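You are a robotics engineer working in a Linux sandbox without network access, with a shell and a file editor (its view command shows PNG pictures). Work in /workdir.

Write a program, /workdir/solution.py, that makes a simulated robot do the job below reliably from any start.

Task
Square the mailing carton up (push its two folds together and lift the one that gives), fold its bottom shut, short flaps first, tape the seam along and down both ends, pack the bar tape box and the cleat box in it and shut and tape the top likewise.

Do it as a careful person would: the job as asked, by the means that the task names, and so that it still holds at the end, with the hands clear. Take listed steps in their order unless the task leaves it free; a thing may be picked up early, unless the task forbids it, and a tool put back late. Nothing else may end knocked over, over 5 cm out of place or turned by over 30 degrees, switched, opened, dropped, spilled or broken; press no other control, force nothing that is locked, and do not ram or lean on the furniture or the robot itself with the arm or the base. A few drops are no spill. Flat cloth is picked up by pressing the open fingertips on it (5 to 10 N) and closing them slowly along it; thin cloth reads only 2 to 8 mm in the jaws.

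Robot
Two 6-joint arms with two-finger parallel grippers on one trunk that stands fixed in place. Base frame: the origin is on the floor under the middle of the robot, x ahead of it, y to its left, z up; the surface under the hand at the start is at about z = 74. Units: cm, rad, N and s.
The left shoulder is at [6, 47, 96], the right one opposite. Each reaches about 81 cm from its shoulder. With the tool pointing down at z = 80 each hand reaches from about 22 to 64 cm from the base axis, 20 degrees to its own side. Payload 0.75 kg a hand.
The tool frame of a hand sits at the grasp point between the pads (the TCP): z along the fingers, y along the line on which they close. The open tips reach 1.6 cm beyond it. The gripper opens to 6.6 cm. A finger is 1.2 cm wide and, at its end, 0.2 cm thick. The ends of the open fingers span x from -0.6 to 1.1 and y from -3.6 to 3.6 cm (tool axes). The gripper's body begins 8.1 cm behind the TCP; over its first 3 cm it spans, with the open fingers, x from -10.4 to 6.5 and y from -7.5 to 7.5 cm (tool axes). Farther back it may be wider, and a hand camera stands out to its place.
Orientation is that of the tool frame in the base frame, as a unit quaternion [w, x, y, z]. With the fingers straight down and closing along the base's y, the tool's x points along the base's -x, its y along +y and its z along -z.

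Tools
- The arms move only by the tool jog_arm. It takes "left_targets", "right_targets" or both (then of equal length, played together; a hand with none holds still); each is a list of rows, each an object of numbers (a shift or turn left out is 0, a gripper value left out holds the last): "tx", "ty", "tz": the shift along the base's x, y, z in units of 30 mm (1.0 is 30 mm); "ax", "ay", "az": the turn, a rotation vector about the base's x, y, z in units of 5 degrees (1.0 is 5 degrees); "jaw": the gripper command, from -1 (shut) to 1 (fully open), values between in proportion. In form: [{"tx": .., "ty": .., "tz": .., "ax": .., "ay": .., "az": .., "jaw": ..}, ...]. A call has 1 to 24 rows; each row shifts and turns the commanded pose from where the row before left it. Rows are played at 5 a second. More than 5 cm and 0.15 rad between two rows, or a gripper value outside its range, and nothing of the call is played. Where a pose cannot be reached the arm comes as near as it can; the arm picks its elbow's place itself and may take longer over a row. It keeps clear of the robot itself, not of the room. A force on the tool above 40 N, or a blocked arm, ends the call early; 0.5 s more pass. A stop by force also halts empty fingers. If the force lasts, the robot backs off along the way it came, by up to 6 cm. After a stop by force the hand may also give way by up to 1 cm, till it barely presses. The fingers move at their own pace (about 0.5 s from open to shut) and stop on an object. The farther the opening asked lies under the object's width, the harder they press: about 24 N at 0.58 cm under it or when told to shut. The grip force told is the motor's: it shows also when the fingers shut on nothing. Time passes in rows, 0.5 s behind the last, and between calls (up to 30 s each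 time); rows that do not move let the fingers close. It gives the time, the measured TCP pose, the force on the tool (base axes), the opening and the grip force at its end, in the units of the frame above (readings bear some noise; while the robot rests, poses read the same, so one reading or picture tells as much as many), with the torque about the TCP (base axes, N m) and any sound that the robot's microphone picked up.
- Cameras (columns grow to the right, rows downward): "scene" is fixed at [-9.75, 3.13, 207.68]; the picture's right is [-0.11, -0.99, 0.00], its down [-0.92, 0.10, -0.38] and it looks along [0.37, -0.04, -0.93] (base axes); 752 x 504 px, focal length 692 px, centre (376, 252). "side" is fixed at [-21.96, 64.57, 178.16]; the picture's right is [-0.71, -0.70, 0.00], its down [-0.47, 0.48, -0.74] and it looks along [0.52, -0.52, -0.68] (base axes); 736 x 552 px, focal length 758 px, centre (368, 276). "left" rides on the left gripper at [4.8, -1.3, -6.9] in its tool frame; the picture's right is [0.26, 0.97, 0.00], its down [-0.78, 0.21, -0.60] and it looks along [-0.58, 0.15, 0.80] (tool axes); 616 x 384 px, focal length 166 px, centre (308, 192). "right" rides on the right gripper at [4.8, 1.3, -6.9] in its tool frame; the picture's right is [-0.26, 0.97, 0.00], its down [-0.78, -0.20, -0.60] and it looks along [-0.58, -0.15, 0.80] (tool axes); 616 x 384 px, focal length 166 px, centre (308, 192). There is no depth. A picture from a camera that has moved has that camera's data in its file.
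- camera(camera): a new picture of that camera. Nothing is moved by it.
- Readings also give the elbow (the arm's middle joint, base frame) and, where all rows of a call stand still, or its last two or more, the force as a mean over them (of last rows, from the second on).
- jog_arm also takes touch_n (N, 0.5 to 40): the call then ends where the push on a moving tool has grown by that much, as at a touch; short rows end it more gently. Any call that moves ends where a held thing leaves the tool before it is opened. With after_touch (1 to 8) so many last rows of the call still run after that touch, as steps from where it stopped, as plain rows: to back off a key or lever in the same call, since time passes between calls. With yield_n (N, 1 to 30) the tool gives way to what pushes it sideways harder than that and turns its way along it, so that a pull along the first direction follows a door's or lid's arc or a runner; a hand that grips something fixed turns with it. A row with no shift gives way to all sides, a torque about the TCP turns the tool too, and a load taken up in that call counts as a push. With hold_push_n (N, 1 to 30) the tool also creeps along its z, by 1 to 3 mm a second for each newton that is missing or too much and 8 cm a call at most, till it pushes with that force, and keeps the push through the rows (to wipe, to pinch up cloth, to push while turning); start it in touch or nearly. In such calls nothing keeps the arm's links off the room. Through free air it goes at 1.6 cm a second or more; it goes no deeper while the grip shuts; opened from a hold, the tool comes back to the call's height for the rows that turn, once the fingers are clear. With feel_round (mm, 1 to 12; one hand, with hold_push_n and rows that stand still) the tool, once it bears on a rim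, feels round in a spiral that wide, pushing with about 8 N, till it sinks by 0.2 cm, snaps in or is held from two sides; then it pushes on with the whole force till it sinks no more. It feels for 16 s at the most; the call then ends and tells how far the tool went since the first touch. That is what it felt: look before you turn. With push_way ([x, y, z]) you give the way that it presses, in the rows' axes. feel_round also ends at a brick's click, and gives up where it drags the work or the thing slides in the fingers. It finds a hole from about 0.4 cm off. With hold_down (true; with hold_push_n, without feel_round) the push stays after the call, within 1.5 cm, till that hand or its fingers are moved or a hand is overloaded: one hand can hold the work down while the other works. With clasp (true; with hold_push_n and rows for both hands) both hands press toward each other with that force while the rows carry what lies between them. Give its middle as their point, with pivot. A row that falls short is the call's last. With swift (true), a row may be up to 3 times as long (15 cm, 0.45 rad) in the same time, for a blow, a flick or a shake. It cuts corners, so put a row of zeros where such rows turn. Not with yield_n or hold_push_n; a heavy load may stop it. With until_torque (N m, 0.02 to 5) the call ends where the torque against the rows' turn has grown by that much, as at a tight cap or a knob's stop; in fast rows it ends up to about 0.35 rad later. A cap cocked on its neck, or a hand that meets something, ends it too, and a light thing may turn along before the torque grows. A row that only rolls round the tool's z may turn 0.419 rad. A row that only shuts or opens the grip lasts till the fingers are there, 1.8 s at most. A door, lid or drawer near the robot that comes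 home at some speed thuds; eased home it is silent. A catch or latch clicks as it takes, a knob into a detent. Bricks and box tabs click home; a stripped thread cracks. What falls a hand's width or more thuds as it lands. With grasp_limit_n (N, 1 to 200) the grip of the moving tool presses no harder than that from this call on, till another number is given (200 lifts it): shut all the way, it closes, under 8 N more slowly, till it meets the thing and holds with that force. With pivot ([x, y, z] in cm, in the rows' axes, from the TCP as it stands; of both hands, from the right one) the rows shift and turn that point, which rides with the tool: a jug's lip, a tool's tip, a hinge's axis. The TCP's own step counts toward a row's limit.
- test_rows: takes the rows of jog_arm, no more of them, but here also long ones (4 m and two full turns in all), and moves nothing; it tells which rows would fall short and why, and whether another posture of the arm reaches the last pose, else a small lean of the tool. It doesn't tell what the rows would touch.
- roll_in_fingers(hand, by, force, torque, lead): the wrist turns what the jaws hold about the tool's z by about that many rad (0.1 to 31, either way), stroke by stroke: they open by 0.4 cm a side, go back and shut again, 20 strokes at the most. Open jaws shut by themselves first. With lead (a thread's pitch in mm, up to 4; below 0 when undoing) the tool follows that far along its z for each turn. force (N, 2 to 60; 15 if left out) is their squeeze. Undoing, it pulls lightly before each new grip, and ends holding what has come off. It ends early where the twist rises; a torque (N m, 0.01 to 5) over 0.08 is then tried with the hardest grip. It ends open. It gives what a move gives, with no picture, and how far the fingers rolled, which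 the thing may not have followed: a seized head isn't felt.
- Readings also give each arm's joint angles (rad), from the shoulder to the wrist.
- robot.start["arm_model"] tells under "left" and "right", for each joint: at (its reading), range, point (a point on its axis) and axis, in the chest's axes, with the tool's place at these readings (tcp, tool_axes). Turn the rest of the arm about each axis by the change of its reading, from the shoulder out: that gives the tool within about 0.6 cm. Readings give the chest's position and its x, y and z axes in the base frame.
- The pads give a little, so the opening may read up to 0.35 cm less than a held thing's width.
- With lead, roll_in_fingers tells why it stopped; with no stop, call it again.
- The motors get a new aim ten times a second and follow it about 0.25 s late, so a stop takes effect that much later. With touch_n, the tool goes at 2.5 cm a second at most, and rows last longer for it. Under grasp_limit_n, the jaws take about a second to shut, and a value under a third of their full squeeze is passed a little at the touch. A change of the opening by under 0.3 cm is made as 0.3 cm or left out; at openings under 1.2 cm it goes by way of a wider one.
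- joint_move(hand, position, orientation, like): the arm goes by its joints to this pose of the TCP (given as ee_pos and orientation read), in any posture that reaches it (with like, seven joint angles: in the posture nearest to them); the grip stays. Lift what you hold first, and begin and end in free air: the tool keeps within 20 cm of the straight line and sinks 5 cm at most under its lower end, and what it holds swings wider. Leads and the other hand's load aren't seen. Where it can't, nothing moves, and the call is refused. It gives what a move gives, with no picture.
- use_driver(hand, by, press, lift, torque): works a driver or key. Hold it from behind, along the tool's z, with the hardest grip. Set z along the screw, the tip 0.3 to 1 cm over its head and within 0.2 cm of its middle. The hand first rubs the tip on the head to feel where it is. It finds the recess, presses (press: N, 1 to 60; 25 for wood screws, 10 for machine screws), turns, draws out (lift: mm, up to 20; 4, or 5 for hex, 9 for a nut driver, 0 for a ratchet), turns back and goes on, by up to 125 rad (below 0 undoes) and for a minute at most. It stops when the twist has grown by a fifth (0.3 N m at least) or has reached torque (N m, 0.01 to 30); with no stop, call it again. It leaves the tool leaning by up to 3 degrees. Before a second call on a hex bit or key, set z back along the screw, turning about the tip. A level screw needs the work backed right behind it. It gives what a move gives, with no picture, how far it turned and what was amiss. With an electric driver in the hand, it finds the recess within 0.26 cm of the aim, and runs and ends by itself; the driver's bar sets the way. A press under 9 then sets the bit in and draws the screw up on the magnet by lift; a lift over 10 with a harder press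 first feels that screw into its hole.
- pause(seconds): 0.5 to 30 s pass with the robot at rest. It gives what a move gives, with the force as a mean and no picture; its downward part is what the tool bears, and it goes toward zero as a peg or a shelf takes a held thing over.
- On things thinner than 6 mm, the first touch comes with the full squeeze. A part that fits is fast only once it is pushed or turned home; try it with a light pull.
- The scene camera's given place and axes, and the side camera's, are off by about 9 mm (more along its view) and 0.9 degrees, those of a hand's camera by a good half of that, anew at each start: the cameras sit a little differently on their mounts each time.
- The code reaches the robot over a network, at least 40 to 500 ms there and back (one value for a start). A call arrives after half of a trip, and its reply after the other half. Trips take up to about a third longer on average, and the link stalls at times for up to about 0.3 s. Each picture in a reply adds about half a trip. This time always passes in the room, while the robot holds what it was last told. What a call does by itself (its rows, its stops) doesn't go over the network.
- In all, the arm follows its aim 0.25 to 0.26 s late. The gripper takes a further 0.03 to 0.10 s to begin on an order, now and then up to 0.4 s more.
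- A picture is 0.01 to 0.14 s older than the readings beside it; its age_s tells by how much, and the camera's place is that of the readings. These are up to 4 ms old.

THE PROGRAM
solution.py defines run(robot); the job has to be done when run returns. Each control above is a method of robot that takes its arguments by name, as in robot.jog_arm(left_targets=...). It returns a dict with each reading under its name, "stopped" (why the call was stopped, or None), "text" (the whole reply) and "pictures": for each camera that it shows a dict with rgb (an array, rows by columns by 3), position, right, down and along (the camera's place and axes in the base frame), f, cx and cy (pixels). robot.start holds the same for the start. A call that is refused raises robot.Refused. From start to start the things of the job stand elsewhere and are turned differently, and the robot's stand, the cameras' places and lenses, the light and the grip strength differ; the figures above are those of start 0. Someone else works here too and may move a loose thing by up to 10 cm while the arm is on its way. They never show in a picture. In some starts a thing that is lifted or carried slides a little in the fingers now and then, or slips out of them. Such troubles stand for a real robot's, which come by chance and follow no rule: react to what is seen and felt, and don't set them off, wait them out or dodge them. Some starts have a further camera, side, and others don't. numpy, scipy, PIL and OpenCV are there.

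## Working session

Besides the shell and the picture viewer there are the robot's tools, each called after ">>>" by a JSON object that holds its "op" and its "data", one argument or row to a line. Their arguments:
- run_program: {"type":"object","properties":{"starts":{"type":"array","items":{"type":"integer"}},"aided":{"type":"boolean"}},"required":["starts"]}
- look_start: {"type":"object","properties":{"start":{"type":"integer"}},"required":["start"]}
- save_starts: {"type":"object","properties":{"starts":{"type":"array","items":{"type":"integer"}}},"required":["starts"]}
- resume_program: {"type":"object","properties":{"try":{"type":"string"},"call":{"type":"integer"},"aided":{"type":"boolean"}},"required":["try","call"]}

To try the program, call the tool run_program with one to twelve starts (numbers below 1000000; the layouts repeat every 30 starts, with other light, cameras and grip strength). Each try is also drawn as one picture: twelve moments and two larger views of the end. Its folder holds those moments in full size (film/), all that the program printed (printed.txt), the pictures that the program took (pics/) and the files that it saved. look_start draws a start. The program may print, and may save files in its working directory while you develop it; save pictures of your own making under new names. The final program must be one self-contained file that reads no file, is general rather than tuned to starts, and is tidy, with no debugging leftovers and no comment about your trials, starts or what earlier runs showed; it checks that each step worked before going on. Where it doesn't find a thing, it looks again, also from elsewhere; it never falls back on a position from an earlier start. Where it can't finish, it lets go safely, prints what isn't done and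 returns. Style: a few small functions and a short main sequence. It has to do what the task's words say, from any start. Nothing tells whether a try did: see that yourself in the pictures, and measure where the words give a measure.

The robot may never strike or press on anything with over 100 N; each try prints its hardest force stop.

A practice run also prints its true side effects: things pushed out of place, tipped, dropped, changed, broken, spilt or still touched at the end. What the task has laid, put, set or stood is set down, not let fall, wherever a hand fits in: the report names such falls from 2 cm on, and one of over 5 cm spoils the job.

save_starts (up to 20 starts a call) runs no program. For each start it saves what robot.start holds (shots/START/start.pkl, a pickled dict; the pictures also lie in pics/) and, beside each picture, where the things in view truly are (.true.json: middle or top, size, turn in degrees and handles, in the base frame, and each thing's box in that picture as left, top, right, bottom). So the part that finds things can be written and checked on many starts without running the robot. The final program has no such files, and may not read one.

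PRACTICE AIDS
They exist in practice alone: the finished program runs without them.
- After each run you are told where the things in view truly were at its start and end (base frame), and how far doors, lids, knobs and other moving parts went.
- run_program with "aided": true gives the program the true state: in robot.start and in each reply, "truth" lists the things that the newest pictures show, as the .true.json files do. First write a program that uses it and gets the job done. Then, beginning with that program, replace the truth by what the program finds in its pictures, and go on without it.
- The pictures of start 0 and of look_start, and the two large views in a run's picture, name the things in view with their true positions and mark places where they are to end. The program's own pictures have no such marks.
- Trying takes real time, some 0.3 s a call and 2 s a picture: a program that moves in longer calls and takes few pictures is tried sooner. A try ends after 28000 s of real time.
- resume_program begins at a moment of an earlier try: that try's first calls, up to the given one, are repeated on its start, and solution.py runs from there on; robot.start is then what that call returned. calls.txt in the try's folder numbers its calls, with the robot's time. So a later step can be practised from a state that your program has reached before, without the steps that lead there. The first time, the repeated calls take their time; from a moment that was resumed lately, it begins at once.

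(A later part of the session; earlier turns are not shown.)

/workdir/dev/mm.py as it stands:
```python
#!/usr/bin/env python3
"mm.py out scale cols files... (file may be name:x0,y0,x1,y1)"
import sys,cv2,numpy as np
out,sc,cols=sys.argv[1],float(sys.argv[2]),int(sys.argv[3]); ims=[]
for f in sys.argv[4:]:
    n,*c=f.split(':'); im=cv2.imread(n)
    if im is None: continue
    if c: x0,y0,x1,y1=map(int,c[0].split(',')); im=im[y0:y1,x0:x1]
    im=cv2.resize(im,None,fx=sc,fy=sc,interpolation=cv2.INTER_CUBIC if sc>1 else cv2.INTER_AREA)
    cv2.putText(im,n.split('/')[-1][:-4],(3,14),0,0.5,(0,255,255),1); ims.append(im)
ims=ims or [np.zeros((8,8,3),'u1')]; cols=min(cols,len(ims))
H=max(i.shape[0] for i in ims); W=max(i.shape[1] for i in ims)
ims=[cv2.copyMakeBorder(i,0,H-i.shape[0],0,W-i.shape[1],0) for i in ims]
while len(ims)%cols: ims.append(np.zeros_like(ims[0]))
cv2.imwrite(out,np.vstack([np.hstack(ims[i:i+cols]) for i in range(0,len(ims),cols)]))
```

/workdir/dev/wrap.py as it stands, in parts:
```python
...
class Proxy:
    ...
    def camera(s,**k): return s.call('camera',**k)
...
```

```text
truly, parts that move: mailing carton back bottom flap turns from 90 (shut) to 0 (open) degrees: 0 at the start, -1.4 to 90.8 on the way, 90.7 at the end; mailing carton back wall turns from 90 (shut) to 0 (open) degrees: 178 at the start, 45 to 178 on the way, 90.9 at the end; mailing carton front bottom flap turns from 90 (shut) to 0 (open) degrees: 0 at the start, -1.8 to 91.1 on the way, 90.6 at the end; mailing carton left bottom flap turns from 90 (shut) to 0 (open) degrees: 0 at the start, 0 to 152.2 on the way, 94.3 at the end; mailing carton back top flap turns from 90 (shut) to 0 (open) degrees: 0 at the start, -2.1 to 4.4 on the way, 0.8 at the end; mailing carton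 left wall turns from 90 (shut) to 0 (open) degrees: 2 at the start, 2 to 135 on the way, 89.1 at the end; mailing carton front top flap turns from 90 (shut) to 0 (open) degrees: 0 at the start, -1.6 to 6.8 on the way, -0.4 at the end; mailing carton left top flap turns from 90 (shut) to 0 (open) degrees: 0 at the start, 0 to 0 on the way, -0 at the end
pack the cleat box: the cleat box is not in the hand
pack the cleat box: the cleat box is not in the hand
pack the cleat box: the cleat box is not in the hand
pack the cleat box: the cleat box is not in the hand
pack the cleat box: the cleat box is not in the hand
pack the cleat box: the cleat box is not in the hand
Not done: pack the cleat box; pack the bar tape box; fold the top's short flaps; shut and tape the top; put the gun back straight

start 3007: the program ran to its end; ended at 963 s after 420 calls; force stops 0; side effects: none; picture: runs/132_start3007/film.png
truly, at the start (base frame, cm): mailing carton middle [39.3, -7.1, 74.2], turned -78.0 degrees; bar tape box middle [52.0, 12.0, 76.5], turned -90.0 degrees; mailing carton inside top [34.9, -8.0, 81.3], turned -78.0 degrees; cleat box middle [39.8, 17.8, 75.5], turned 3.0 degrees; mailing carton front bottom flap middle [30.9, -8.9, 74.2], turned to 0.0 degrees (shut 90.0, open 0.0); mailing carton left bottom flap middle [30.6, -5.9, 74.8], turned to 0.0 degrees (shut 90.0, open 0.0); mailing carton back bottom flap middle [33.8, -22.6, 75.1], turned to 0.0 degrees (shut 90.0, open 0.0); mailing carton left wall middle [38.7, -4.1, 74.8], turned to 2.0 degrees (shut 90.0, open 0.0); mailing carton back wall middle [42.3, -20.7, 75.1], turned to 178.0 degrees (shut 90.0, open 0.0); mailing carton left top flap middle [46.7, -2.4, 74.8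], turned to 0.0 degrees (shut 90.0, open 0.0); mailing carton front top flap middle [47.7, -5.2, 74.2], turned to 0.0 degrees (shut 90.0, open 0.0); mailing carton back top flap middle [50.7, -18.9, 75.1], turned to 0.0 degrees (shut 90.0, open 0.0)
truly, at the end (base frame, cm): mailing carton middle [38.2, -25.4, 79.2], turned 174.0 degrees; bar tape box middle [37.9, -17.6, 77.0], turned 84.0 degrees; mailing carton inside top [39.0, -18.2, 74.8], turned 174.0 degrees; cleat box middle [43.1, -17.2, 76.2], turned 83.0 degrees; mailing carton front top flap middle [38.6, -21.8, 84.3], turned to 90.3 degrees (shut 90.0, open 0.0); mailing carton right top flap middle [32.2, -17.3, 83.9], turned to 90.9 degrees (shut 90.0, open 0.0); mailing carton left top flap middle [45.3, -19.1, 83.9], turned to 90.4 degrees (shut 90.0, open 0.0); mailing carton back top flap middle [38.9, -14.6, 84.3], turned to 90.4 degrees (shut 90.0, open 0.0); mailing carton right wall middle [28.6, -17.1, 79.2], turned to 87.5 degrees (shut 90.0, open 0.0); red tape gun middle [46.0, -52.3, 76.9], turned 19.0 degrees; mailing carton front bottom flap middle [38.6, -21.8, 74.2], turned to 90.0 degrees (shut 90.0, open 0.0); mailing carton right bottom flap middle [32.2, -17.3, 74.5], turned to 89.7 degrees (shut 90.0, open 0.0); mailing carton left wall middle [48.9, -19.3, 79.2], turned to 87.5 degrees (shut 90.0, open 0.0); mailing carton left bottom flap middle [45.3, -19.1, 74.5], turned to 89.7 degrees (shut 90.0, open 0.0); mailing carton back wall middle [39.3, -11.0, 79.2], turned to 92.5 degrees (shut 90.0, open 0.0); mailing carton back bottom flap middle [38.9, -14.6, 74.2], turned to 90.0 degrees (shut 90.0, open 0.0)
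truly, parts that move: mailing carton front bottom flap turns from 90 (shut) to 0 (open) degrees: 0 at the start, -5.2 to 90.6 on the way, 90 at the end; mailing carton left bottom flap turns from 90 (shut) to 0 (open) degrees: 0 at the start, 0 to 153.3 on the way, 89.7 at the end; mailing carton back bottom flap turns from 90 (shut) to 0 (open) degrees: 0 at the start, -2.2 to 90.4 on the way, 90 at the end; mailing carton left wall turns from 90 (shut) to 0 (open) degrees: 2 at the start, 2 to 135 on the way, 87.5 at the end; mailing carton back wall turns from 90 (shut) to 0 (open) degrees: 178 at the start, 45 to 178 on the way, 92.5 at the end; mailing carton left top flap turns from 90 (shut) to 0 (open) degrees: 0 at the start, 0 to 149.8 on the way, 90.4 at the end; mailing carton front top flap turns from 90 (shut) to 0 (open) degrees: 0 at the start, -6.8 to 90.4 on the way, 90.3 at the end; mailing carton back top flap turns from 90 (shut) to 0 (open) degrees: 0 at the start, -1.8 to 90.4 on the way, 90.4 at the end
Done.

start 3008: the program ran to its end; ended at 960 s after 420 calls; force stops 0; side effects: none; picture: runs/132_start3008/film.png
truly, at the start (base frame, cm): mailing carton middle [36.6, -8.4, 74.2], turned -95.0 degrees; bar tape box middle [47.0, 7.0, 76.5], turned -90.0 degrees; mailing carton inside top [32.2, -8.0, 81.3], turned -95.0 degrees; cleat box middle [33.6, 10.9, 75.5], turned 91.0 degrees; mailing carton back wall middle [35.4, -22.3, 75.1], turned to 178.0 degrees (shut 90.0, open 0.0); mailing carton back top flap middle [44.0, -23.1, 75.1], turned to 0.0 degrees (shut 90.0, open 0.0); mailing carton right wall middle [35.1, -25.3, 74.4], turned to 2.0 degrees (shut 90.0, open 0.0); mailing carton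 left wall middle [36.9, -5.4, 74.8], turned to 2.0 degrees (shut 90.0, open 0.0); mailing carton back bottom flap middle [26.8, -21.5, 75.1], turned to 0.0 degrees (shut 90.0, open 0.0); mailing carton front top flap middle [45.2, -9.2, 74.2], turned to 0.0 degrees (shut 90.0, open 0.0); mailing carton left top flap middle [45.1, -6.1, 74.8], turned to 0.0 degrees (shut 90.0, open 0.0); mailing carton right bottom flap middle [26.9, -24.6, 74.4], turned to -0.0 degrees (shut 90.0, open 0.0); mailing carton front bottom flap middle [28.0, -7.6, 74.2], turned to 0.0 degrees (shut 90.0, open 0.0); mailing carton left bottom flap middle [28.7, -4.6, 74.8], turned to 0.0 degrees (shut 90.0, open 0.0); carton leaflet middle [71.0, 6.8, 87.3], turned -94.0 degrees
truly, at the end (base frame, cm): mailing carton middle [38.4, -25.1, 79.2], turned 173.0 degrees; bar tape box middle [38.2, -17.1, 77.0], turned 83.0 degrees; mailing carton inside top [39.2, -18.0, 74.8], turned 173.0 degrees; cleat box middle [43.3, -16.4, 76.2], turned -97.0 degrees; mailing carton front top flap middle [38.8, -21.6, 84.3], turned to 90.5 degrees (shut 90.0, open 0.0); mailing carton right top flap middle [32.5, -17.1, 83.6], turned to 95.1 degrees (shut 90.0, open 0.0); mailing carton left top flap middle [45.7, -18.8, 83.7], turned to 94.0 degrees (shut 90.0, open 0.0); mailing carton back top flap middle [39.3, -14.4, 84.3], turned to 90.6 degrees (shut 90.0, open 0.0); mailing carton right wall middle [29.0, -16.8, 79.2], turned to 88.6 degrees (shut 90.0, open 0.0); red tape gun middle [43.4, -58.4, 76.9], turned 23.0 degrees; mailing carton front bottom flap middle [38.8, -21.6, 74.2], turned to 90.0 degrees (shut 90.0, open 0.0); mailing carton right bottom flap middle [32.5, -17.1, 74.5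], turned to 89.7 degrees (shut 90.0, open 0.0); mailing carton left wall middle [49.2, -19.2, 79.2], turned to 88.6 degrees (shut 90.0, open 0.0); mailing carton left bottom flap middle [45.6, -18.8, 74.5], turned to 89.7 degrees (shut 90.0, open 0.0); mailing carton back wall middle [39.8, -10.8, 79.2], turned to 91.4 degrees (shut 90.0, open 0.0); mailing carton back bottom flap middle [39.3, -14.4, 74.2], turned to 90.0 degrees (shut 90.0, open 0.0)
truly, parts that move: mailing carton back wall turns from 90 (shut) to 0 (open) degrees: 178 at the start, 45 to 178 on the way, 91.4 at the end; mailing carton back top flap turns from 90 (shut) to 0 (open) degrees: 0 at the start, -1.6 to 90.6 on the way, 90.6 at the end; mailing carton right wall turns from 90 (shut) to 0 (open) degrees: 2 at the start, 2 to 135 on the way, 88.6 at the end; mailing carton left wall turns from 90 (shut) to 0 (open) degrees: 2 at the start, 2 to 135 on the way, 88.6 at the end; mailing carton back bottom flap turns from 90 (shut) to 0 (open) degrees: 0 at the start, -1.4 to 90.5 on the way, 90 at the end; mailing carton front top flap turns from 90 (shut) to 0 (open) degrees: 0 at the start, -7 to 90.8 on the way, 90.5 at the end; mailing carton left top flap turns from 90 (shut) to 0 (open) degrees: 0 at the start, 0 to 154 on the way, 94 at the end; mailing carton right bottom flap turns from 90 (shut) to 0 (open) degrees: -0 at the start, -0 to 157.2 on the way, 89.7 at the end
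Done.

start 3009: the program ran to its end; ended at 964 s after 421 calls; force stops 0; side effects: none; picture: runs/132_start3009/film.png
truly, at the start (base frame, cm): bar tape box middle [52.0, 12.0, 76.5], turned -90.0 degrees; mailing carton inside top [40.4, -12.6, 81.3], turned -48.0 degrees; cleat box middle [41.8, 11.4, 75.5], turned -82.0 degrees; mailing carton left bottom flap middle [35.6, -13.0, 74.8], turned to 0.0 degrees (shut 90.0, open 0.0); mailing carton front bottom flap middle [37.3, -15.5, 74.2], turned to 0.0 degrees (shut 90.0, open 0.0); mailing carton left wall middle [41.7, -7.4, 74.8], turned to 2.0 degrees (shut 90.0, open 0.0); mailing carton back bottom flap middle [46.7, -25.8, 75.1], turned to 0.0 degrees (shut 90.0, open 0.0); mailing carton left top flap middle [47.8, -1.9, 74.8], turned to 0.0 degrees (shut 90.0, open 0.0); mailing carton front top flap middle [50.1, -3.8, 74.2], turned to 0.0 degrees (shut 90.0, open 0.0); mailing carton back wall middle [53.1, -20.0, 75.1], turned to 178.0 degrees (shut 90.0, open 0.0); mailing carton back top flap middle [59.5, -14.2, 75.1], turned to 0.0 degrees (shut 90.0, open 0.0)
truly, at the end (base frame, cm): mailing carton middle [37.8, -25.1, 79.2], turned 174.0 degrees; bar tape box middle [37.6, -17.1, 77.0], turned 83.0 degrees; mailing carton inside top [38.6, -17.9, 74.8], turned 174.0 degrees; cleat box middle [42.9, -16.3, 76.2], turned 82.0 degrees; mailing carton front top flap middle [38.2, -21.5, 84.3], turned to 90.3 degrees (shut 90.0, open 0.0); mailing carton right top flap middle [31.8, -17.1, 83.8], turned to 92.2 degrees (shut 90.0, open 0.0); mailing carton left top flap middle [44.9, -18.7, 83.9], turned to 90.9 degrees (shut 90.0, open 0.0); mailing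 carton back top flap middle [38.5, -14.3, 84.3], turned to 90.4 degrees (shut 90.0, open 0.0); red tape gun middle [46.4, -50.7, 76.9], turned 10.0 degrees; mailing carton right wall middle [28.2, -16.8, 79.2], turned to 87.9 degrees (shut 90.0, open 0.0); mailing carton front bottom flap middle [38.2, -21.5, 74.2], turned to 90.0 degrees (shut 90.0, open 0.0); mailing carton right bottom flap middle [31.8, -17.1, 74.5], turned to 89.7 degrees (shut 90.0, open 0.0); mailing carton left wall middle [48.5, -19.0, 79.2], turned to 87.9 degrees (shut 90.0, open 0.0); mailing carton left bottom flap middle [44.9, -18.7, 74.5], turned to 89.7 degrees (shut 90.0, open 0.0); mailing carton back wall middle [38.8, -10.7, 79.2], turned to 92.1 degrees (shut 90.0, open 0.0); mailing carton back bottom flap middle [38.5, -14.3, 74.2], turned to 90.0 degrees (shut 90.0, open 0.0)
truly, parts that move: mailing carton left bottom flap turns from 90 (shut) to 0 (open) degrees: 0 at the start, 0 to 156.1 on the way, 89.7 at the end; mailing carton front bottom flap turns from 90 (shut) to 0 (open) degrees: 0 at the start, -1.8 to 90.6 on the way, 90 at the end; mailing carton left wall turns from 90 (shut) to 0 (open) degrees: 2 at the start, 2 to 135 on the way, 87.9 at the end; mailing carton back bottom flap turns from 90 (shut) to 0 (open) degrees: 0 at the start, -1.4 to 90.5 on the way, 90 at the end; mailing carton left top flap turns from 90 (shut) to 0 (open) degrees: 0 at the start, 0 to 149.7 on the way, 90.9 at the end; mailing carton front top flap turns from 90 (shut) to 0 (open) degrees: 0 at the start, -6.6 to 90.6 on the way, 90.3 at the end; mailing carton back wall turns from 90 (shut) to 0 (open) degrees: 178 at the start, 45 to 178 on the way, 92.1 at the end; mailing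 carton back top flap turns from 90 (shut) to 0 (open) degrees: 0 at the start, -1.8 to 90.4 on the way, 90.4 at the end
Done.

start 3010: the program ran to its end; ended at 1096 s after 448 calls; force stops 0; side effects: none; picture: runs/132_start3010/film.png
truly, at the start (base frame, cm): bar tape box middle [57.0, 7.0, 76.5], turned -90.0 degrees; mailing carton inside top [50.5, -17.1, 81.3], turned -118.0 degrees; cleat box middle [46.6, 3.9, 75.5], turned 27.0 degrees; mailing carton back bottom flap middle [40.3, -27.5, 75.1], turned to 0.0 degrees (shut 90.0, open 0.0); mailing carton right bottom flap middle [39.2, -30.4, 74.4], turned to -0.0 degrees (shut 90.0, open 0.0); mailing carton front bottom flap middle [46.8, -15.2, 74.2], turned to 0.0 degrees (shut 90.0, open 0.0); mailing carton back wall middle [47.9, -31.6, 75.1], turned to 178.0 degrees (shut 90.0, open 0.0); mailing carton left bottom flap middle [48.5, -12.7, 74.8], turned to 0.0 degrees (shut 90.0, open 0.0); mailing carton right wall middle [46.5, -34.2, 74.4], turned to 2.0 degrees (shut 90.0, open 0.0); mailing carton left wall middle [55.8, -16.5, 74.8], turned to 2.0 degrees (shut 90.0, open 0.0); mailing carton back top flap middle [55.6, -35.6, 75.1], turned to 0.0 degrees (shut 90.0, open 0.0); mailing carton right top flap middle [53.8, -38.1, 74.4], turned to -0.0 degrees (shut 90.0, open 0.0); mailing carton front top flap middle [62.1, -23.2, 74.2], turned to 0.0 degrees (shut 90.0, open 0.0); mailing carton left top flap middle [63.1, -20.4, 74.8], turned to 0.0 degrees (shut 90.0, open 0.0)
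truly, at the end (base frame, cm): mailing carton middle [39.0, -25.0, 79.2], turned 173.0 degrees; bar tape box middle [38.8, -16.8, 77.0], turned 82.0 degrees; mailing carton inside top [39.9, -17.9, 74.8], turned 173.0 degrees; cleat box middle [44.1, -16.2, 76.2], turned 81.0 degrees; mailing carton front top flap middle [39.4, -21.5, 84.3], turned to 90.3 degrees (shut 90.0, open 0.0); mailing carton right top flap middle [33.1, -16.9, 83.8], turned to 92.1 degrees (shut 90.0, open 0.0); mailing carton left top flap middle [46.2, -18.8, 83.9], turned to 90.9 degrees (shut 90.0, open 0.0); mailing carton back top flap middle [39.9, -14.3, 84.3], turned to 90.4 degrees (shut 90.0, open 0.0); mailing carton right wall middle [29.5, -16.6, 79.2], turned to 88.0 degrees (shut 90.0, open 0.0); mailing carton front bottom flap middle [39.4, -21.5, 74.2], turned to 90.0 degrees (shut 90.0, open 0.0); mailing carton right bottom flap middle [33.1, -16.9, 74.5], turned to 89.7 degrees (shut 90.0, open 0.0); red tape gun middle [50.5, -53.5, 76.9], turned 11.0 degrees; mailing carton left wall middle [49.7, -19.1, 79.2], turned to 88.0 degrees (shut 90.0, open 0.0); mailing carton left bottom flap middle [46.2, -18.8, 74.5], turned to 89.7 degrees (shut 90.0, open 0.0); mailing carton back wall middle [40.3, -10.7, 79.2], turned to 92.0 degrees (shut 90.0, open 0.0); mailing carton back bottom flap middle [39.9, -14.3, 74.2], turned to 90.0 degrees (shut 90.0, open 0.0)
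truly, parts that move: mailing carton back bottom flap turns from 90 (shut) to 0 (open) degrees: 0 at the start, -1.4 to 90.4 on the way, 90 at the end; mailing carton right bottom flap turns from 90 (shut) to 0 (open) degrees: -0 at the start, -0 to 154.8 on the way, 89.7 at the end; mailing carton front bottom flap turns from 90 (shut) to 0 (open) degrees: 0 at the start, -1.8 to 90.6 on the way, 90 at the end; mailing carton back wall turns from 90 (shut) to 0 (open) degrees: 178 at the start, 45 to 178 on the way, 92 at the end; mailing carton left bottom flap turns from 90 (shut) to 0 (open) degrees: 0 at the start, 0 to 153.3 on the way, 89.7 at the end; mailing carton right wall turns from 90 (shut) to 0 (open) degrees: 2 at the start, 2 to 135 on the way, 88 at the end; mailing carton left wall turns from 90 (shut) to 0 (open) degrees: 2 at the start, 2 to 135 on the way, 88 at the end; mailing carton back top flap turns from 90 (shut) to 0 (open) degrees: 0 at the start, -1.7 to 90.4 on the way, 90.4 at the end
move the boxes aside: stopped in row 1 (left hand): the held thing left the tool; the commanded pose is now the measured one
Done.
```

```bash
cd /workdir && md5sum solution.py && cat runs/132_start3006/printed.txt && ls runs/132_start3006/pics/*.png | xargs -n1 basename | tr '\n' ' ' && echo && head -5 runs/132_start3006/calls.txt | cut -c1-250 && sed -n 255,376p runs/132_start3006/calls.txt | cut -c1-130
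```

```text
7b57c17de29603e3e9e94643374b3c7d  solution.py
pack the cleat box: the cleat box is not in the hand
pack the cleat box: the cleat box is not in the hand
pack the cleat box: the cleat box is not in the hand
pack the cleat box: the cleat box is not in the hand
pack the cleat box: the cleat box is not in the hand
pack the cleat box: the cleat box is not in the hand
Not done: pack the cleat box; pack the bar tape box; fold the top's short flaps; shut and tape the top; put the gun back straight
000_left.png 000_right.png 000_scene.png 000_side.png 002_scene.png 003_scene.png 006_left.png 008_left.png 010_left.png 013_left.png 015_left.png 019_right.png 022_right.png 024_right.png 027_right.png 031_right.png 034_scene.png 035_scene.png 036_scene.png 037_scene.png 040_right.png 041_scene.png 042_scene.png 046_left.png 049_left.png 060_left.png 063_left.png 065_left.png 076_left.png 079_scene.png 080_scene.png 082_scene.png 086_scene.png 088_scene.png 124_scene.png 126_scene.png 144_scene.png 145_scene.png 148_scene.png 157_scene.png 158_scene.png 160_scene.png 168_scene.png 169_scene.png 171_scene.png 173_scene.png 181_scene.png 183_scene.png 189_scene.png 192_right.png 194_right.png 205_right.png 206_scene.png 207_right.png 226_right.png 227_scene.png 228_right.png 235_right.png 236_scene.png 237_right.png 257_right.png 260_scene.png 261_scene.png 263_right.png 267_right.png 272_scene.png 273_scene.png 276_scene.png 283_scene.png 284_scene.png 285_scene.png 287_scene.png 295_scene.png 297_left.png 299_left.png 309_scene.png 311_left.png 314_left.png 317_left.png 319_left.png 329_scene.png 331_left.png 334_left.png 337_left.png 339_left.png 350_scene.png 352_left.png 355_left.png 358_left.png 360_left.png 369_scene.png 371_left.png 374_left.png 377_left.png 379_left.png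 388_scene.png 390_left.png 393_left.png 396_left.png 398_left.png 
1 3.0 s jog_arm
2 3.1 s camera
3 3.3 s camera
4 11.9 s jog_arm
5 12.0 s camera
255 581.8 s camera
256 582.2 s camera
257 582.4 s camera
258 586.4 s jog_arm
259 586.4 s camera
260 588.5 s jog_arm
261 590.3 s jog_arm
262 594.6 s jog_arm
263 595.8 s jog_arm
264 598.0 s jog_arm
265 599.2 s jog_arm
266 604.5 s jog_arm
267 604.6 s camera
268 608.9 s jog_arm
269 608.9 s camera
270 612.0 s jog_arm
271 612.1 s camera
272 615.5 s jog_arm
273 620.0 s jog_arm
274 621.6 s pause
275 623.3 s jog_arm
276 624.5 s jog_arm
277 626.2 s jog_arm
278 627.4 s jog_arm
279 632.0 s jog_arm
280 634.1 s jog_arm
281 634.2 s camera
282 638.7 s jog_arm
283 638.7 s camera
284 642.1 s jog_arm
285 645.1 s jog_arm
286 645.1 s camera
287 647.3 s jog_arm
288 648.7 s jog_arm
289 648.7 s camera
290 651.7 s jog_arm
291 651.7 s camera
292 654.9 s jog_arm
293 663.1 s jog_arm
294 664.7 s pause
295 666.5 s jog_arm
296 668.1 s jog_arm
297 669.2 s jog_arm
298 673.0 s jog_arm
299 675.2 s jog_arm
300 675.2 s camera
301 679.2 s jog_arm
302 679.2 s camera
303 681.4 s jog_arm
304 682.8 s jog_arm
305 682.8 s camera
306 685.2 s jog_arm
307 686.5 s jog_arm
308 686.6 s camera
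309 689.3 s jog_arm
310 689.4 s camera
311 692.2 s jog_arm
312 698.8 s jog_arm
313 700.3 s pause
314 703.0 s jog_arm
315 704.1 s jog_arm
316 705.7 s jog_arm
317 706.9 s jog_arm
318 710.6 s jog_arm
319 712.8 s jog_arm
320 712.8 s camera
321 716.8 s jog_arm
322 716.9 s camera
323 719.4 s jog_arm
324 720.7 s jog_arm
325 720.8 s camera
326 723.2 s jog_arm
327 724.5 s jog_arm
328 724.6 s camera
329 727.5 s jog_arm
330 727.6 s camera
331 730.8 s jog_arm
332 737.3 s jog_arm
333 738.9 s pause
334 740.7 s jog_arm
335 742.3 s jog_arm
336 743.4 s jog_arm
337 747.2 s jog_arm
338 749.4 s jog_arm
339 749.4 s camera
340 753.4 s jog_arm
341 753.5 s camera
342 755.6 s jog_arm
343 756.9 s jog_arm
344 757.0 s camera
345 759.2 s jog_arm
346 760.7 s jog_arm
347 760.8 s camera
348 763.7 s jog_arm
349 763.8 s camera
350 766.9 s jog_arm
351 773.2 s jog_arm
352 774.8 s pause
353 776.6 s jog_arm
354 778.2 s jog_arm
355 779.3 s jog_arm
356 783.1 s jog_arm
357 785.5 s jog_arm
358 785.5 s camera
359 789.5 s jog_arm
360 789.5 s camera
361 791.9 s jog_arm
362 793.3 s jog_arm
363 793.3 s camera
364 795.7 s jog_arm
365 797.1 s jog_arm
366 797.1 s camera
367 800.0 s jog_arm
368 800.1 s camera
369 803.1 s jog_arm
370 809.6 s jog_arm
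371 811.1 s pause
372 813.3 s jog_arm
373 814.9 s jog_arm
374 816.1 s jog_arm
375 819.8 s jog_arm
376 822.0 s jog_arm
```

View /workdir/runs/132_start3006/film.png

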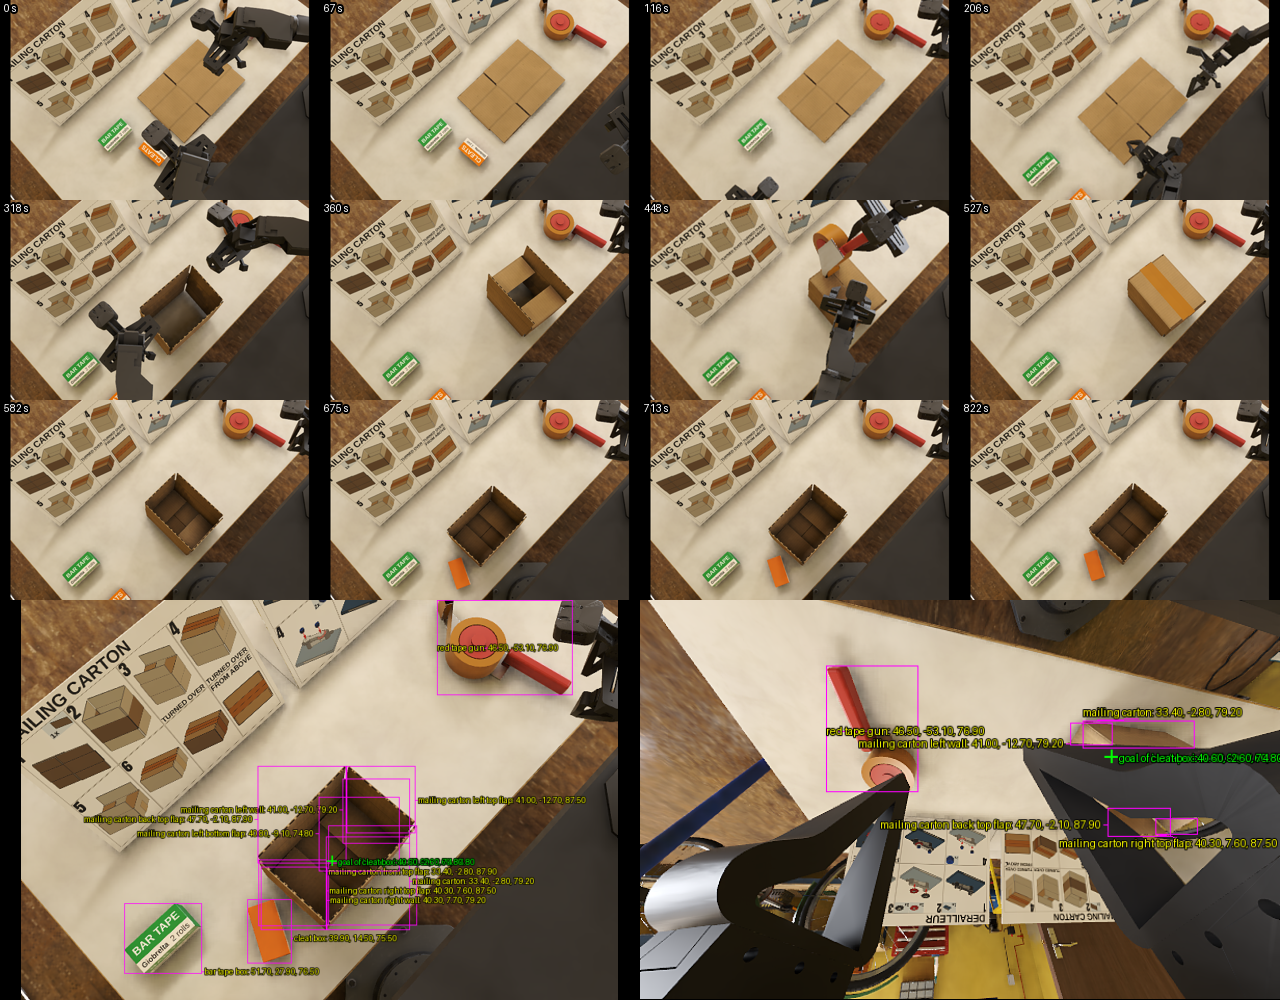

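```bash
cd /workdir && P=runs/132_start3006/pics && python3 dev/mm.py m.png 0.75 3 $P/060_left.png $P/297_left.png $P/299_left.png $P/311_left.png $P/314_left.png $P/317_left.png $P/319_left.png $P/337_left.png $P/339_left.png; cat dev/prep; cat dev/rp.py | head -60
```

```text
#!/usr/bin/env python3
"prep [from=TRY:step] [to=step] [watch=a,b] [eye=truth|both|real] [x=...]: sets up the dev solution.py"
import sys,json,os,glob,pickle
os.system('/workdir/dev/build'); cfg=dict(a.split('=',1) for a in sys.argv[1:])
if 'from' in cfg:
    t,s=cfg['from'].split(':'); f=glob.glob(f'/workdir/runs/{t}*/ck_{s}.pkl')[0]; cfg['from']=f; cfg['step']=s
    print('resume',f.split('/')[-2],'call',int(open(f[:-4]+'.n').read()))
open('/workdir/solution.py','w').write(f"import sys; sys.path.insert(0,'/workdir/dev')\nimport wrap\ndef run(robot): wrap.run(robot,{cfg!r})\n")
os.system('cp /workdir/dev/core.py /workdir/hist/core_%03d.py'%(int(sorted(os.listdir('/workdir/runs'))[-1][:3])+1))
"replay of saved Eye calls: rp.py [-v] glob... (prints the result and the error; -v draws m.png)"
import sys,os,glob,pickle,cv2,time; sys.path.insert(0,'/workdir/dev'); os.system('/workdir/dev/build')
import numpy as np,core,wrap as wr
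from core import *
class Fake:
    Refused=Exception
    def __init__(s,fs): s.fs=list(fs)
    def camera(s,camera):
        f=s.fs.pop(0) if len(s.fs)>1 else s.fs[0]; d=pickle.load(open(f[:-4]+'.pk','rb')); return {'pictures':{camera:dict(d['cam'],rgb=cv2.imread(f)[...,::-1].copy())}}
class O: pass
def setup(f):
    n=int(f.split('start')[-1].split('/')[0]); d=pickle.load(open(f[:-4]+'.pk','rb')); s=pickle.load(open(f'/workdir/shots/{n%30}/start.pkl','rb'))
    arms={h:Arm(s['arm_model'][h],vec(*s['chest position'])) for h in SIDES}; k=int(os.path.basename(f)[:3]); m='_'.join(os.path.basename(f).split('_')[1:-1])
    e=Eye(Fake([f]+(glob.glob(os.path.dirname(f)+'/%03d_%s*.png'%(k+1,m)) if m=='under_gun' or m=='lying' and 'right' in f else [])),arms); e.errors=d['errors']; e.last_seen=dict(d['seen']); e.__dict__.update(d.get('eye',{}))
    if 'eye' not in d and k>28: e.front=30.0
    for h,a in arms.items(): a.offsets=e.errors[h][6:]; a.read(Aim(*d['readings'][h][:2]),d['readings'][h][2])
    P=wr.Proxy.__new__(wr.Proxy); P.truth=d['all']; P.fresh=set(d['truth']); job=O(); job.eye=e; job.carton,job.end,job.flaps=d['carton'],d['end'],d['flaps']; job.rig=O(); job.rig.right=arms['right']
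    return e,P,job,m,d
def overlay(v,shape,size=330,text='',pad=40,im=None):
    rgb=v.rgb.astype(np.uint8) if im is None else im
    P=np.clip(np.vstack([v.project(c) for _,c in shape]),0,rgb.shape[1::-1]); lo,hi=P.min(0)-pad,P.max(0)+pad; c=(lo+hi)/2; k=size/max(hi-lo); M=np.array([[k,0,size/2-k*c[0]],[0,k,size/2-k*c[1]]])
    im=cv2.warpAffine(rgb,M,(size,size),flags=cv2.INTER_CUBIC)
    for _,q in shape: cv2.polylines(im,[cv2.convexHull(np.rint(8*(np.clip(v.project(q),-999,1999)@M[:,:2].T+M[:,2])).astype(np.int32))],True,(0,0,255),1,cv2.LINE_AA,3)
    cv2.putText(im,text,(2,12),0,.42,(255,0,255),1); return im
def grid(ims,cols=4,out='/workdir/m.png'):
    ims=ims+[ims[0]*0]*(-len(ims)%cols); cv2.imwrite(out,np.vstack([np.hstack(ims[i:i+cols]) for i in range(0,len(ims),cols)])[...,::-1])
def replay(f):
    e,P,job,m,d=setup(f); v=None
    try: v=getattr(e,m)(*d['args'])
    except Trouble as t: print(t)
    return e,m,v,wr.report(P,job,m,d['args'],v)
def files(pats): return sorted(f for p in pats for f in glob.glob('/workdir/runs/'+p+'*.png'))
if __name__=='__main__':
    ims=[]
    for f in files([a for a in sys.argv[1:] if a[0]!='-']):
        m='_'.join(os.path.basename(f).split('_')[1:-1])
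        if not hasattr(Eye,m) or (m=='under_gun' and 'right' in f): continue
        t=time.time(); e,m,v,text=replay(f); tag=f.split('/')[-2][:3]+'/'+os.path.basename(f)[:-4]; print(tag,text,'%.1fs'%(time.time()-t))
        if '-v' in sys.argv and isinstance(getattr(e,'debug',None),tuple) and isinstance(e.debug[0],View): ims.append(overlay(*e.debug[:2],text=tag))
    if ims: grid(ims)
```

View /workdir/m.png

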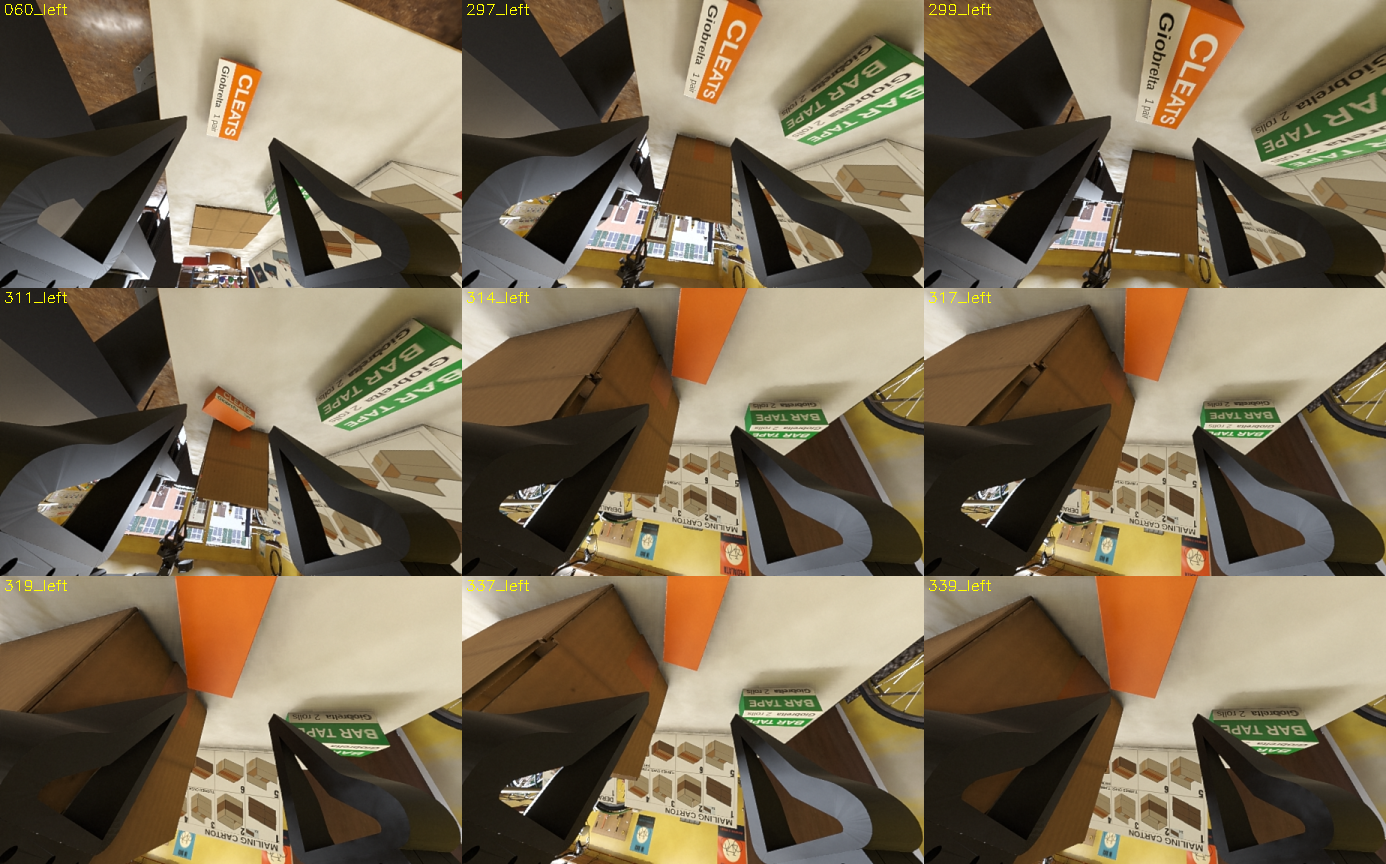

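```bash
cd /workdir && cat > solution.py <<'EOF'
def run(robot):
    def show(r):
        print({k: r[k] for k in ("time_s", "left_ee_pos", "left_orientation", "left_grip_width", "left_force", "stopped") if k in r})
        for t in r.get("truth", []):
            if "box" in str(t.get("name")): print("   ", t)
    show(robot.start)
    for c in ("left", "scene"):
        show(robot.camera(camera=c))
EOF
```

```text
(no output)
```

>>> {"op": "resume_program", "data": {
  "try": "132_start3006",
  "call": 272,
  "aided": true
}}

```text
start 3006: the program ran to its end; ended at 616 s after 2 calls; force stops 0; side effects: mail cleats is still touched; picture: runs/133_start3006/film.png
truly, at the start (base frame, cm): mailing carton middle [45.0, -13.0, 74.2], turned -90.0 degrees; bar tape box middle [52.0, 12.0, 76.5], turned -90.0 degrees; mailing carton inside top [40.5, -13.0, 81.3], turned -90.0 degrees; cleat box middle [38.5, 6.8, 75.5], turned 5.0 degrees; mailing carton back bottom flap middle [36.4, -27.0, 75.1], turned to 0.0 degrees (shut 90.0, open 0.0); mailing carton back wall middle [45.0, -27.0, 75.1], turned to 178.0 degrees (shut 90.0, open 0.0); mailing carton front bottom flap middle [36.4, -13.0, 74.2], turned to 0.0 degrees (shut 90.0, open 0.0); mailing carton left bottom flap middle [36.8, -10.0, 74.8], turned to 0.0 degrees (shut 90.0, open 0.0); mailing carton back top flap middle [53.6, -27.0, 75.1], turned to 0.0 degrees (shut 90.0, open 0.0); mailing carton left wall middle [45.0, -10.0, 74.8], turned to 2.0 degrees (shut 90.0, open 0.0); mailing carton front top flap middle [53.6, -13.0, 74.2], turned to 0.0 degrees (shut 90.0, open 0.0); mailing carton left top flap middle [53.2, -10.0, 74.8], turned to 0.0 degrees (shut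 90.0, open 0.0); red tape gun middle [46.0, -53.0, 76.9], turned 10.0 degrees
truly, at the end (base frame, cm): mailing carton middle [33.2, -1.1, 79.2], turned 89.0 degrees; bar tape box middle [51.7, 27.9, 76.5], turned -91.0 degrees; mailing carton inside top [40.4, -1.1, 74.8], turned 89.0 degrees; cleat box middle [42.2, 20.1, 75.5], turned -88.0 degrees; mailing carton right wall middle [40.5, 9.1, 79.2], turned to 89.1 degrees (shut 90.0, open 0.0); mailing carton right top flap middle [40.5, 9.1, 87.5], turned to -0.0 degrees (shut 90.0, open 0.0); mailing carton right bottom flap middle [40.5, 5.6, 75.0], turned to 96.8 degrees (shut 90.0, open 0.0); mailing carton front bottom flap middle [36.7, -1.1, 74.2], turned to 90.6 degrees (shut 90.0, open 0.0); mailing carton back bottom flap middle [44.0, -1.0, 74.2], turned to 90.7 degrees (shut 90.0, open 0.0); mailing carton front top flap middle [33.2, -1.1, 87.9], turned to -0.4 degrees (shut 90.0, open 0.0); mailing carton back wall middle [47.6, -1.0, 79.2], turned to 90.9 degrees (shut 90.0, open 0.0); mailing carton back top flap middle [47.5, -1.0, 87.9], turned to 0.8 degrees (shut 90.0, open 0.0); mailing carton left bottom flap middle [40.3, -7.7, 74.9], turned to 95.0 degrees (shut 90.0, open 0.0); mailing carton left top flap middle [40.3, -11.2, 87.5], turned to -0.0 degrees (shut 90.0, open 0.0); red tape gun middle [46.5, -53.1, 76.9], turned 10.0 degrees; mailing carton left wall middle [40.3, -11.2, 79.2], turned to 89.1 degrees (shut 90.0, open 0.0)
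truly, parts that move: mailing carton back bottom flap turns from 90 (shut) to 0 (open) degrees: 0 at the start, -1.4 to 90.8 on the way, 90.7 at the end; mailing carton back wall turns from 90 (shut) to 0 (open) degrees: 178 at the start, 45 to 178 on the way, 90.9 at the end; mailing carton front bottom flap turns from 90 (shut) to 0 (open) degrees: 0 at the start, -1.8 to 91.1 on the way, 90.6 at the end; mailing carton left bottom flap turns from 90 (shut) to 0 (open) degrees: 0 at the start, 0 to 152.2 on the way, 95 at the end; mailing carton back top flap turns from 90 (shut) to 0 (open) degrees: 0 at the start, -2.1 to 4.4 on the way, 0.8 at the end; mailing carton left wall turns from 90 (shut) to 0 (open) degrees: 2 at the start, 2 to 135 on the way, 89.1 at the end; mailing carton front top flap turns from 90 (shut) to 0 (open) degrees: 0 at the start, -1.6 to 6.8 on the way, -0.4 at the end; mailing carton left top flap turns from 90 (shut) to 0 (open) degrees: 0 at the start, 0 to 0 on the way, -0 at the end
{'time_s': 615.5, 'left_ee_pos': [36.26, 24.77, 78.6], 'left_orientation': [0.178, 0.692, 0.684, -0.15], 'left_grip_width': 6.48, 'left_force': [-10.5, 8.3, 27.2], 'stopped': None}
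    {'name': 'bar tape box', 'centre': [51.7, 27.9, 76.5], 'size': [11.0, 5.2, 5.0], 'yaw': -91.0, 'tilt': 0, 'foot_top_z': [74.0, 79.0]}
    {'name': 'cleat box', 'centre': [42.1, 20.2, 75.5], 'size': [9.5, 4.8, 3.0], 'yaw': -88.0, 'tilt': 0, 'foot_top_z': [73.9, 77.0]}
{'stopped': None}
    {'name': 'bar tape box', 'centre': [51.7, 27.9, 76.5], 'size': [11.0, 5.2, 5.0], 'yaw': -91.0, 'tilt': 0, 'foot_top_z': [74.0, 79.0]}
    {'name': 'cleat box', 'centre': [42.1, 20.2, 75.5], 'size': [9.5, 4.8, 3.0], 'yaw': -88.0, 'tilt': 0, 'foot_top_z': [73.9, 77.0]}
{'stopped': None}
    {'name': 'bar tape box', 'centre': [51.7, 27.9, 76.5], 'size': [11.0, 5.2, 5.0], 'yaw': -91.0, 'tilt': 0, 'foot_top_z': [74.0, 79.0]}
    {'name': 'cleat box', 'centre': [42.1, 20.2, 75.5], 'size': [9.5, 4.8, 3.0], 'yaw': -88.0, 'tilt': 0, 'foot_top_z': [73.9, 77.0]}
```

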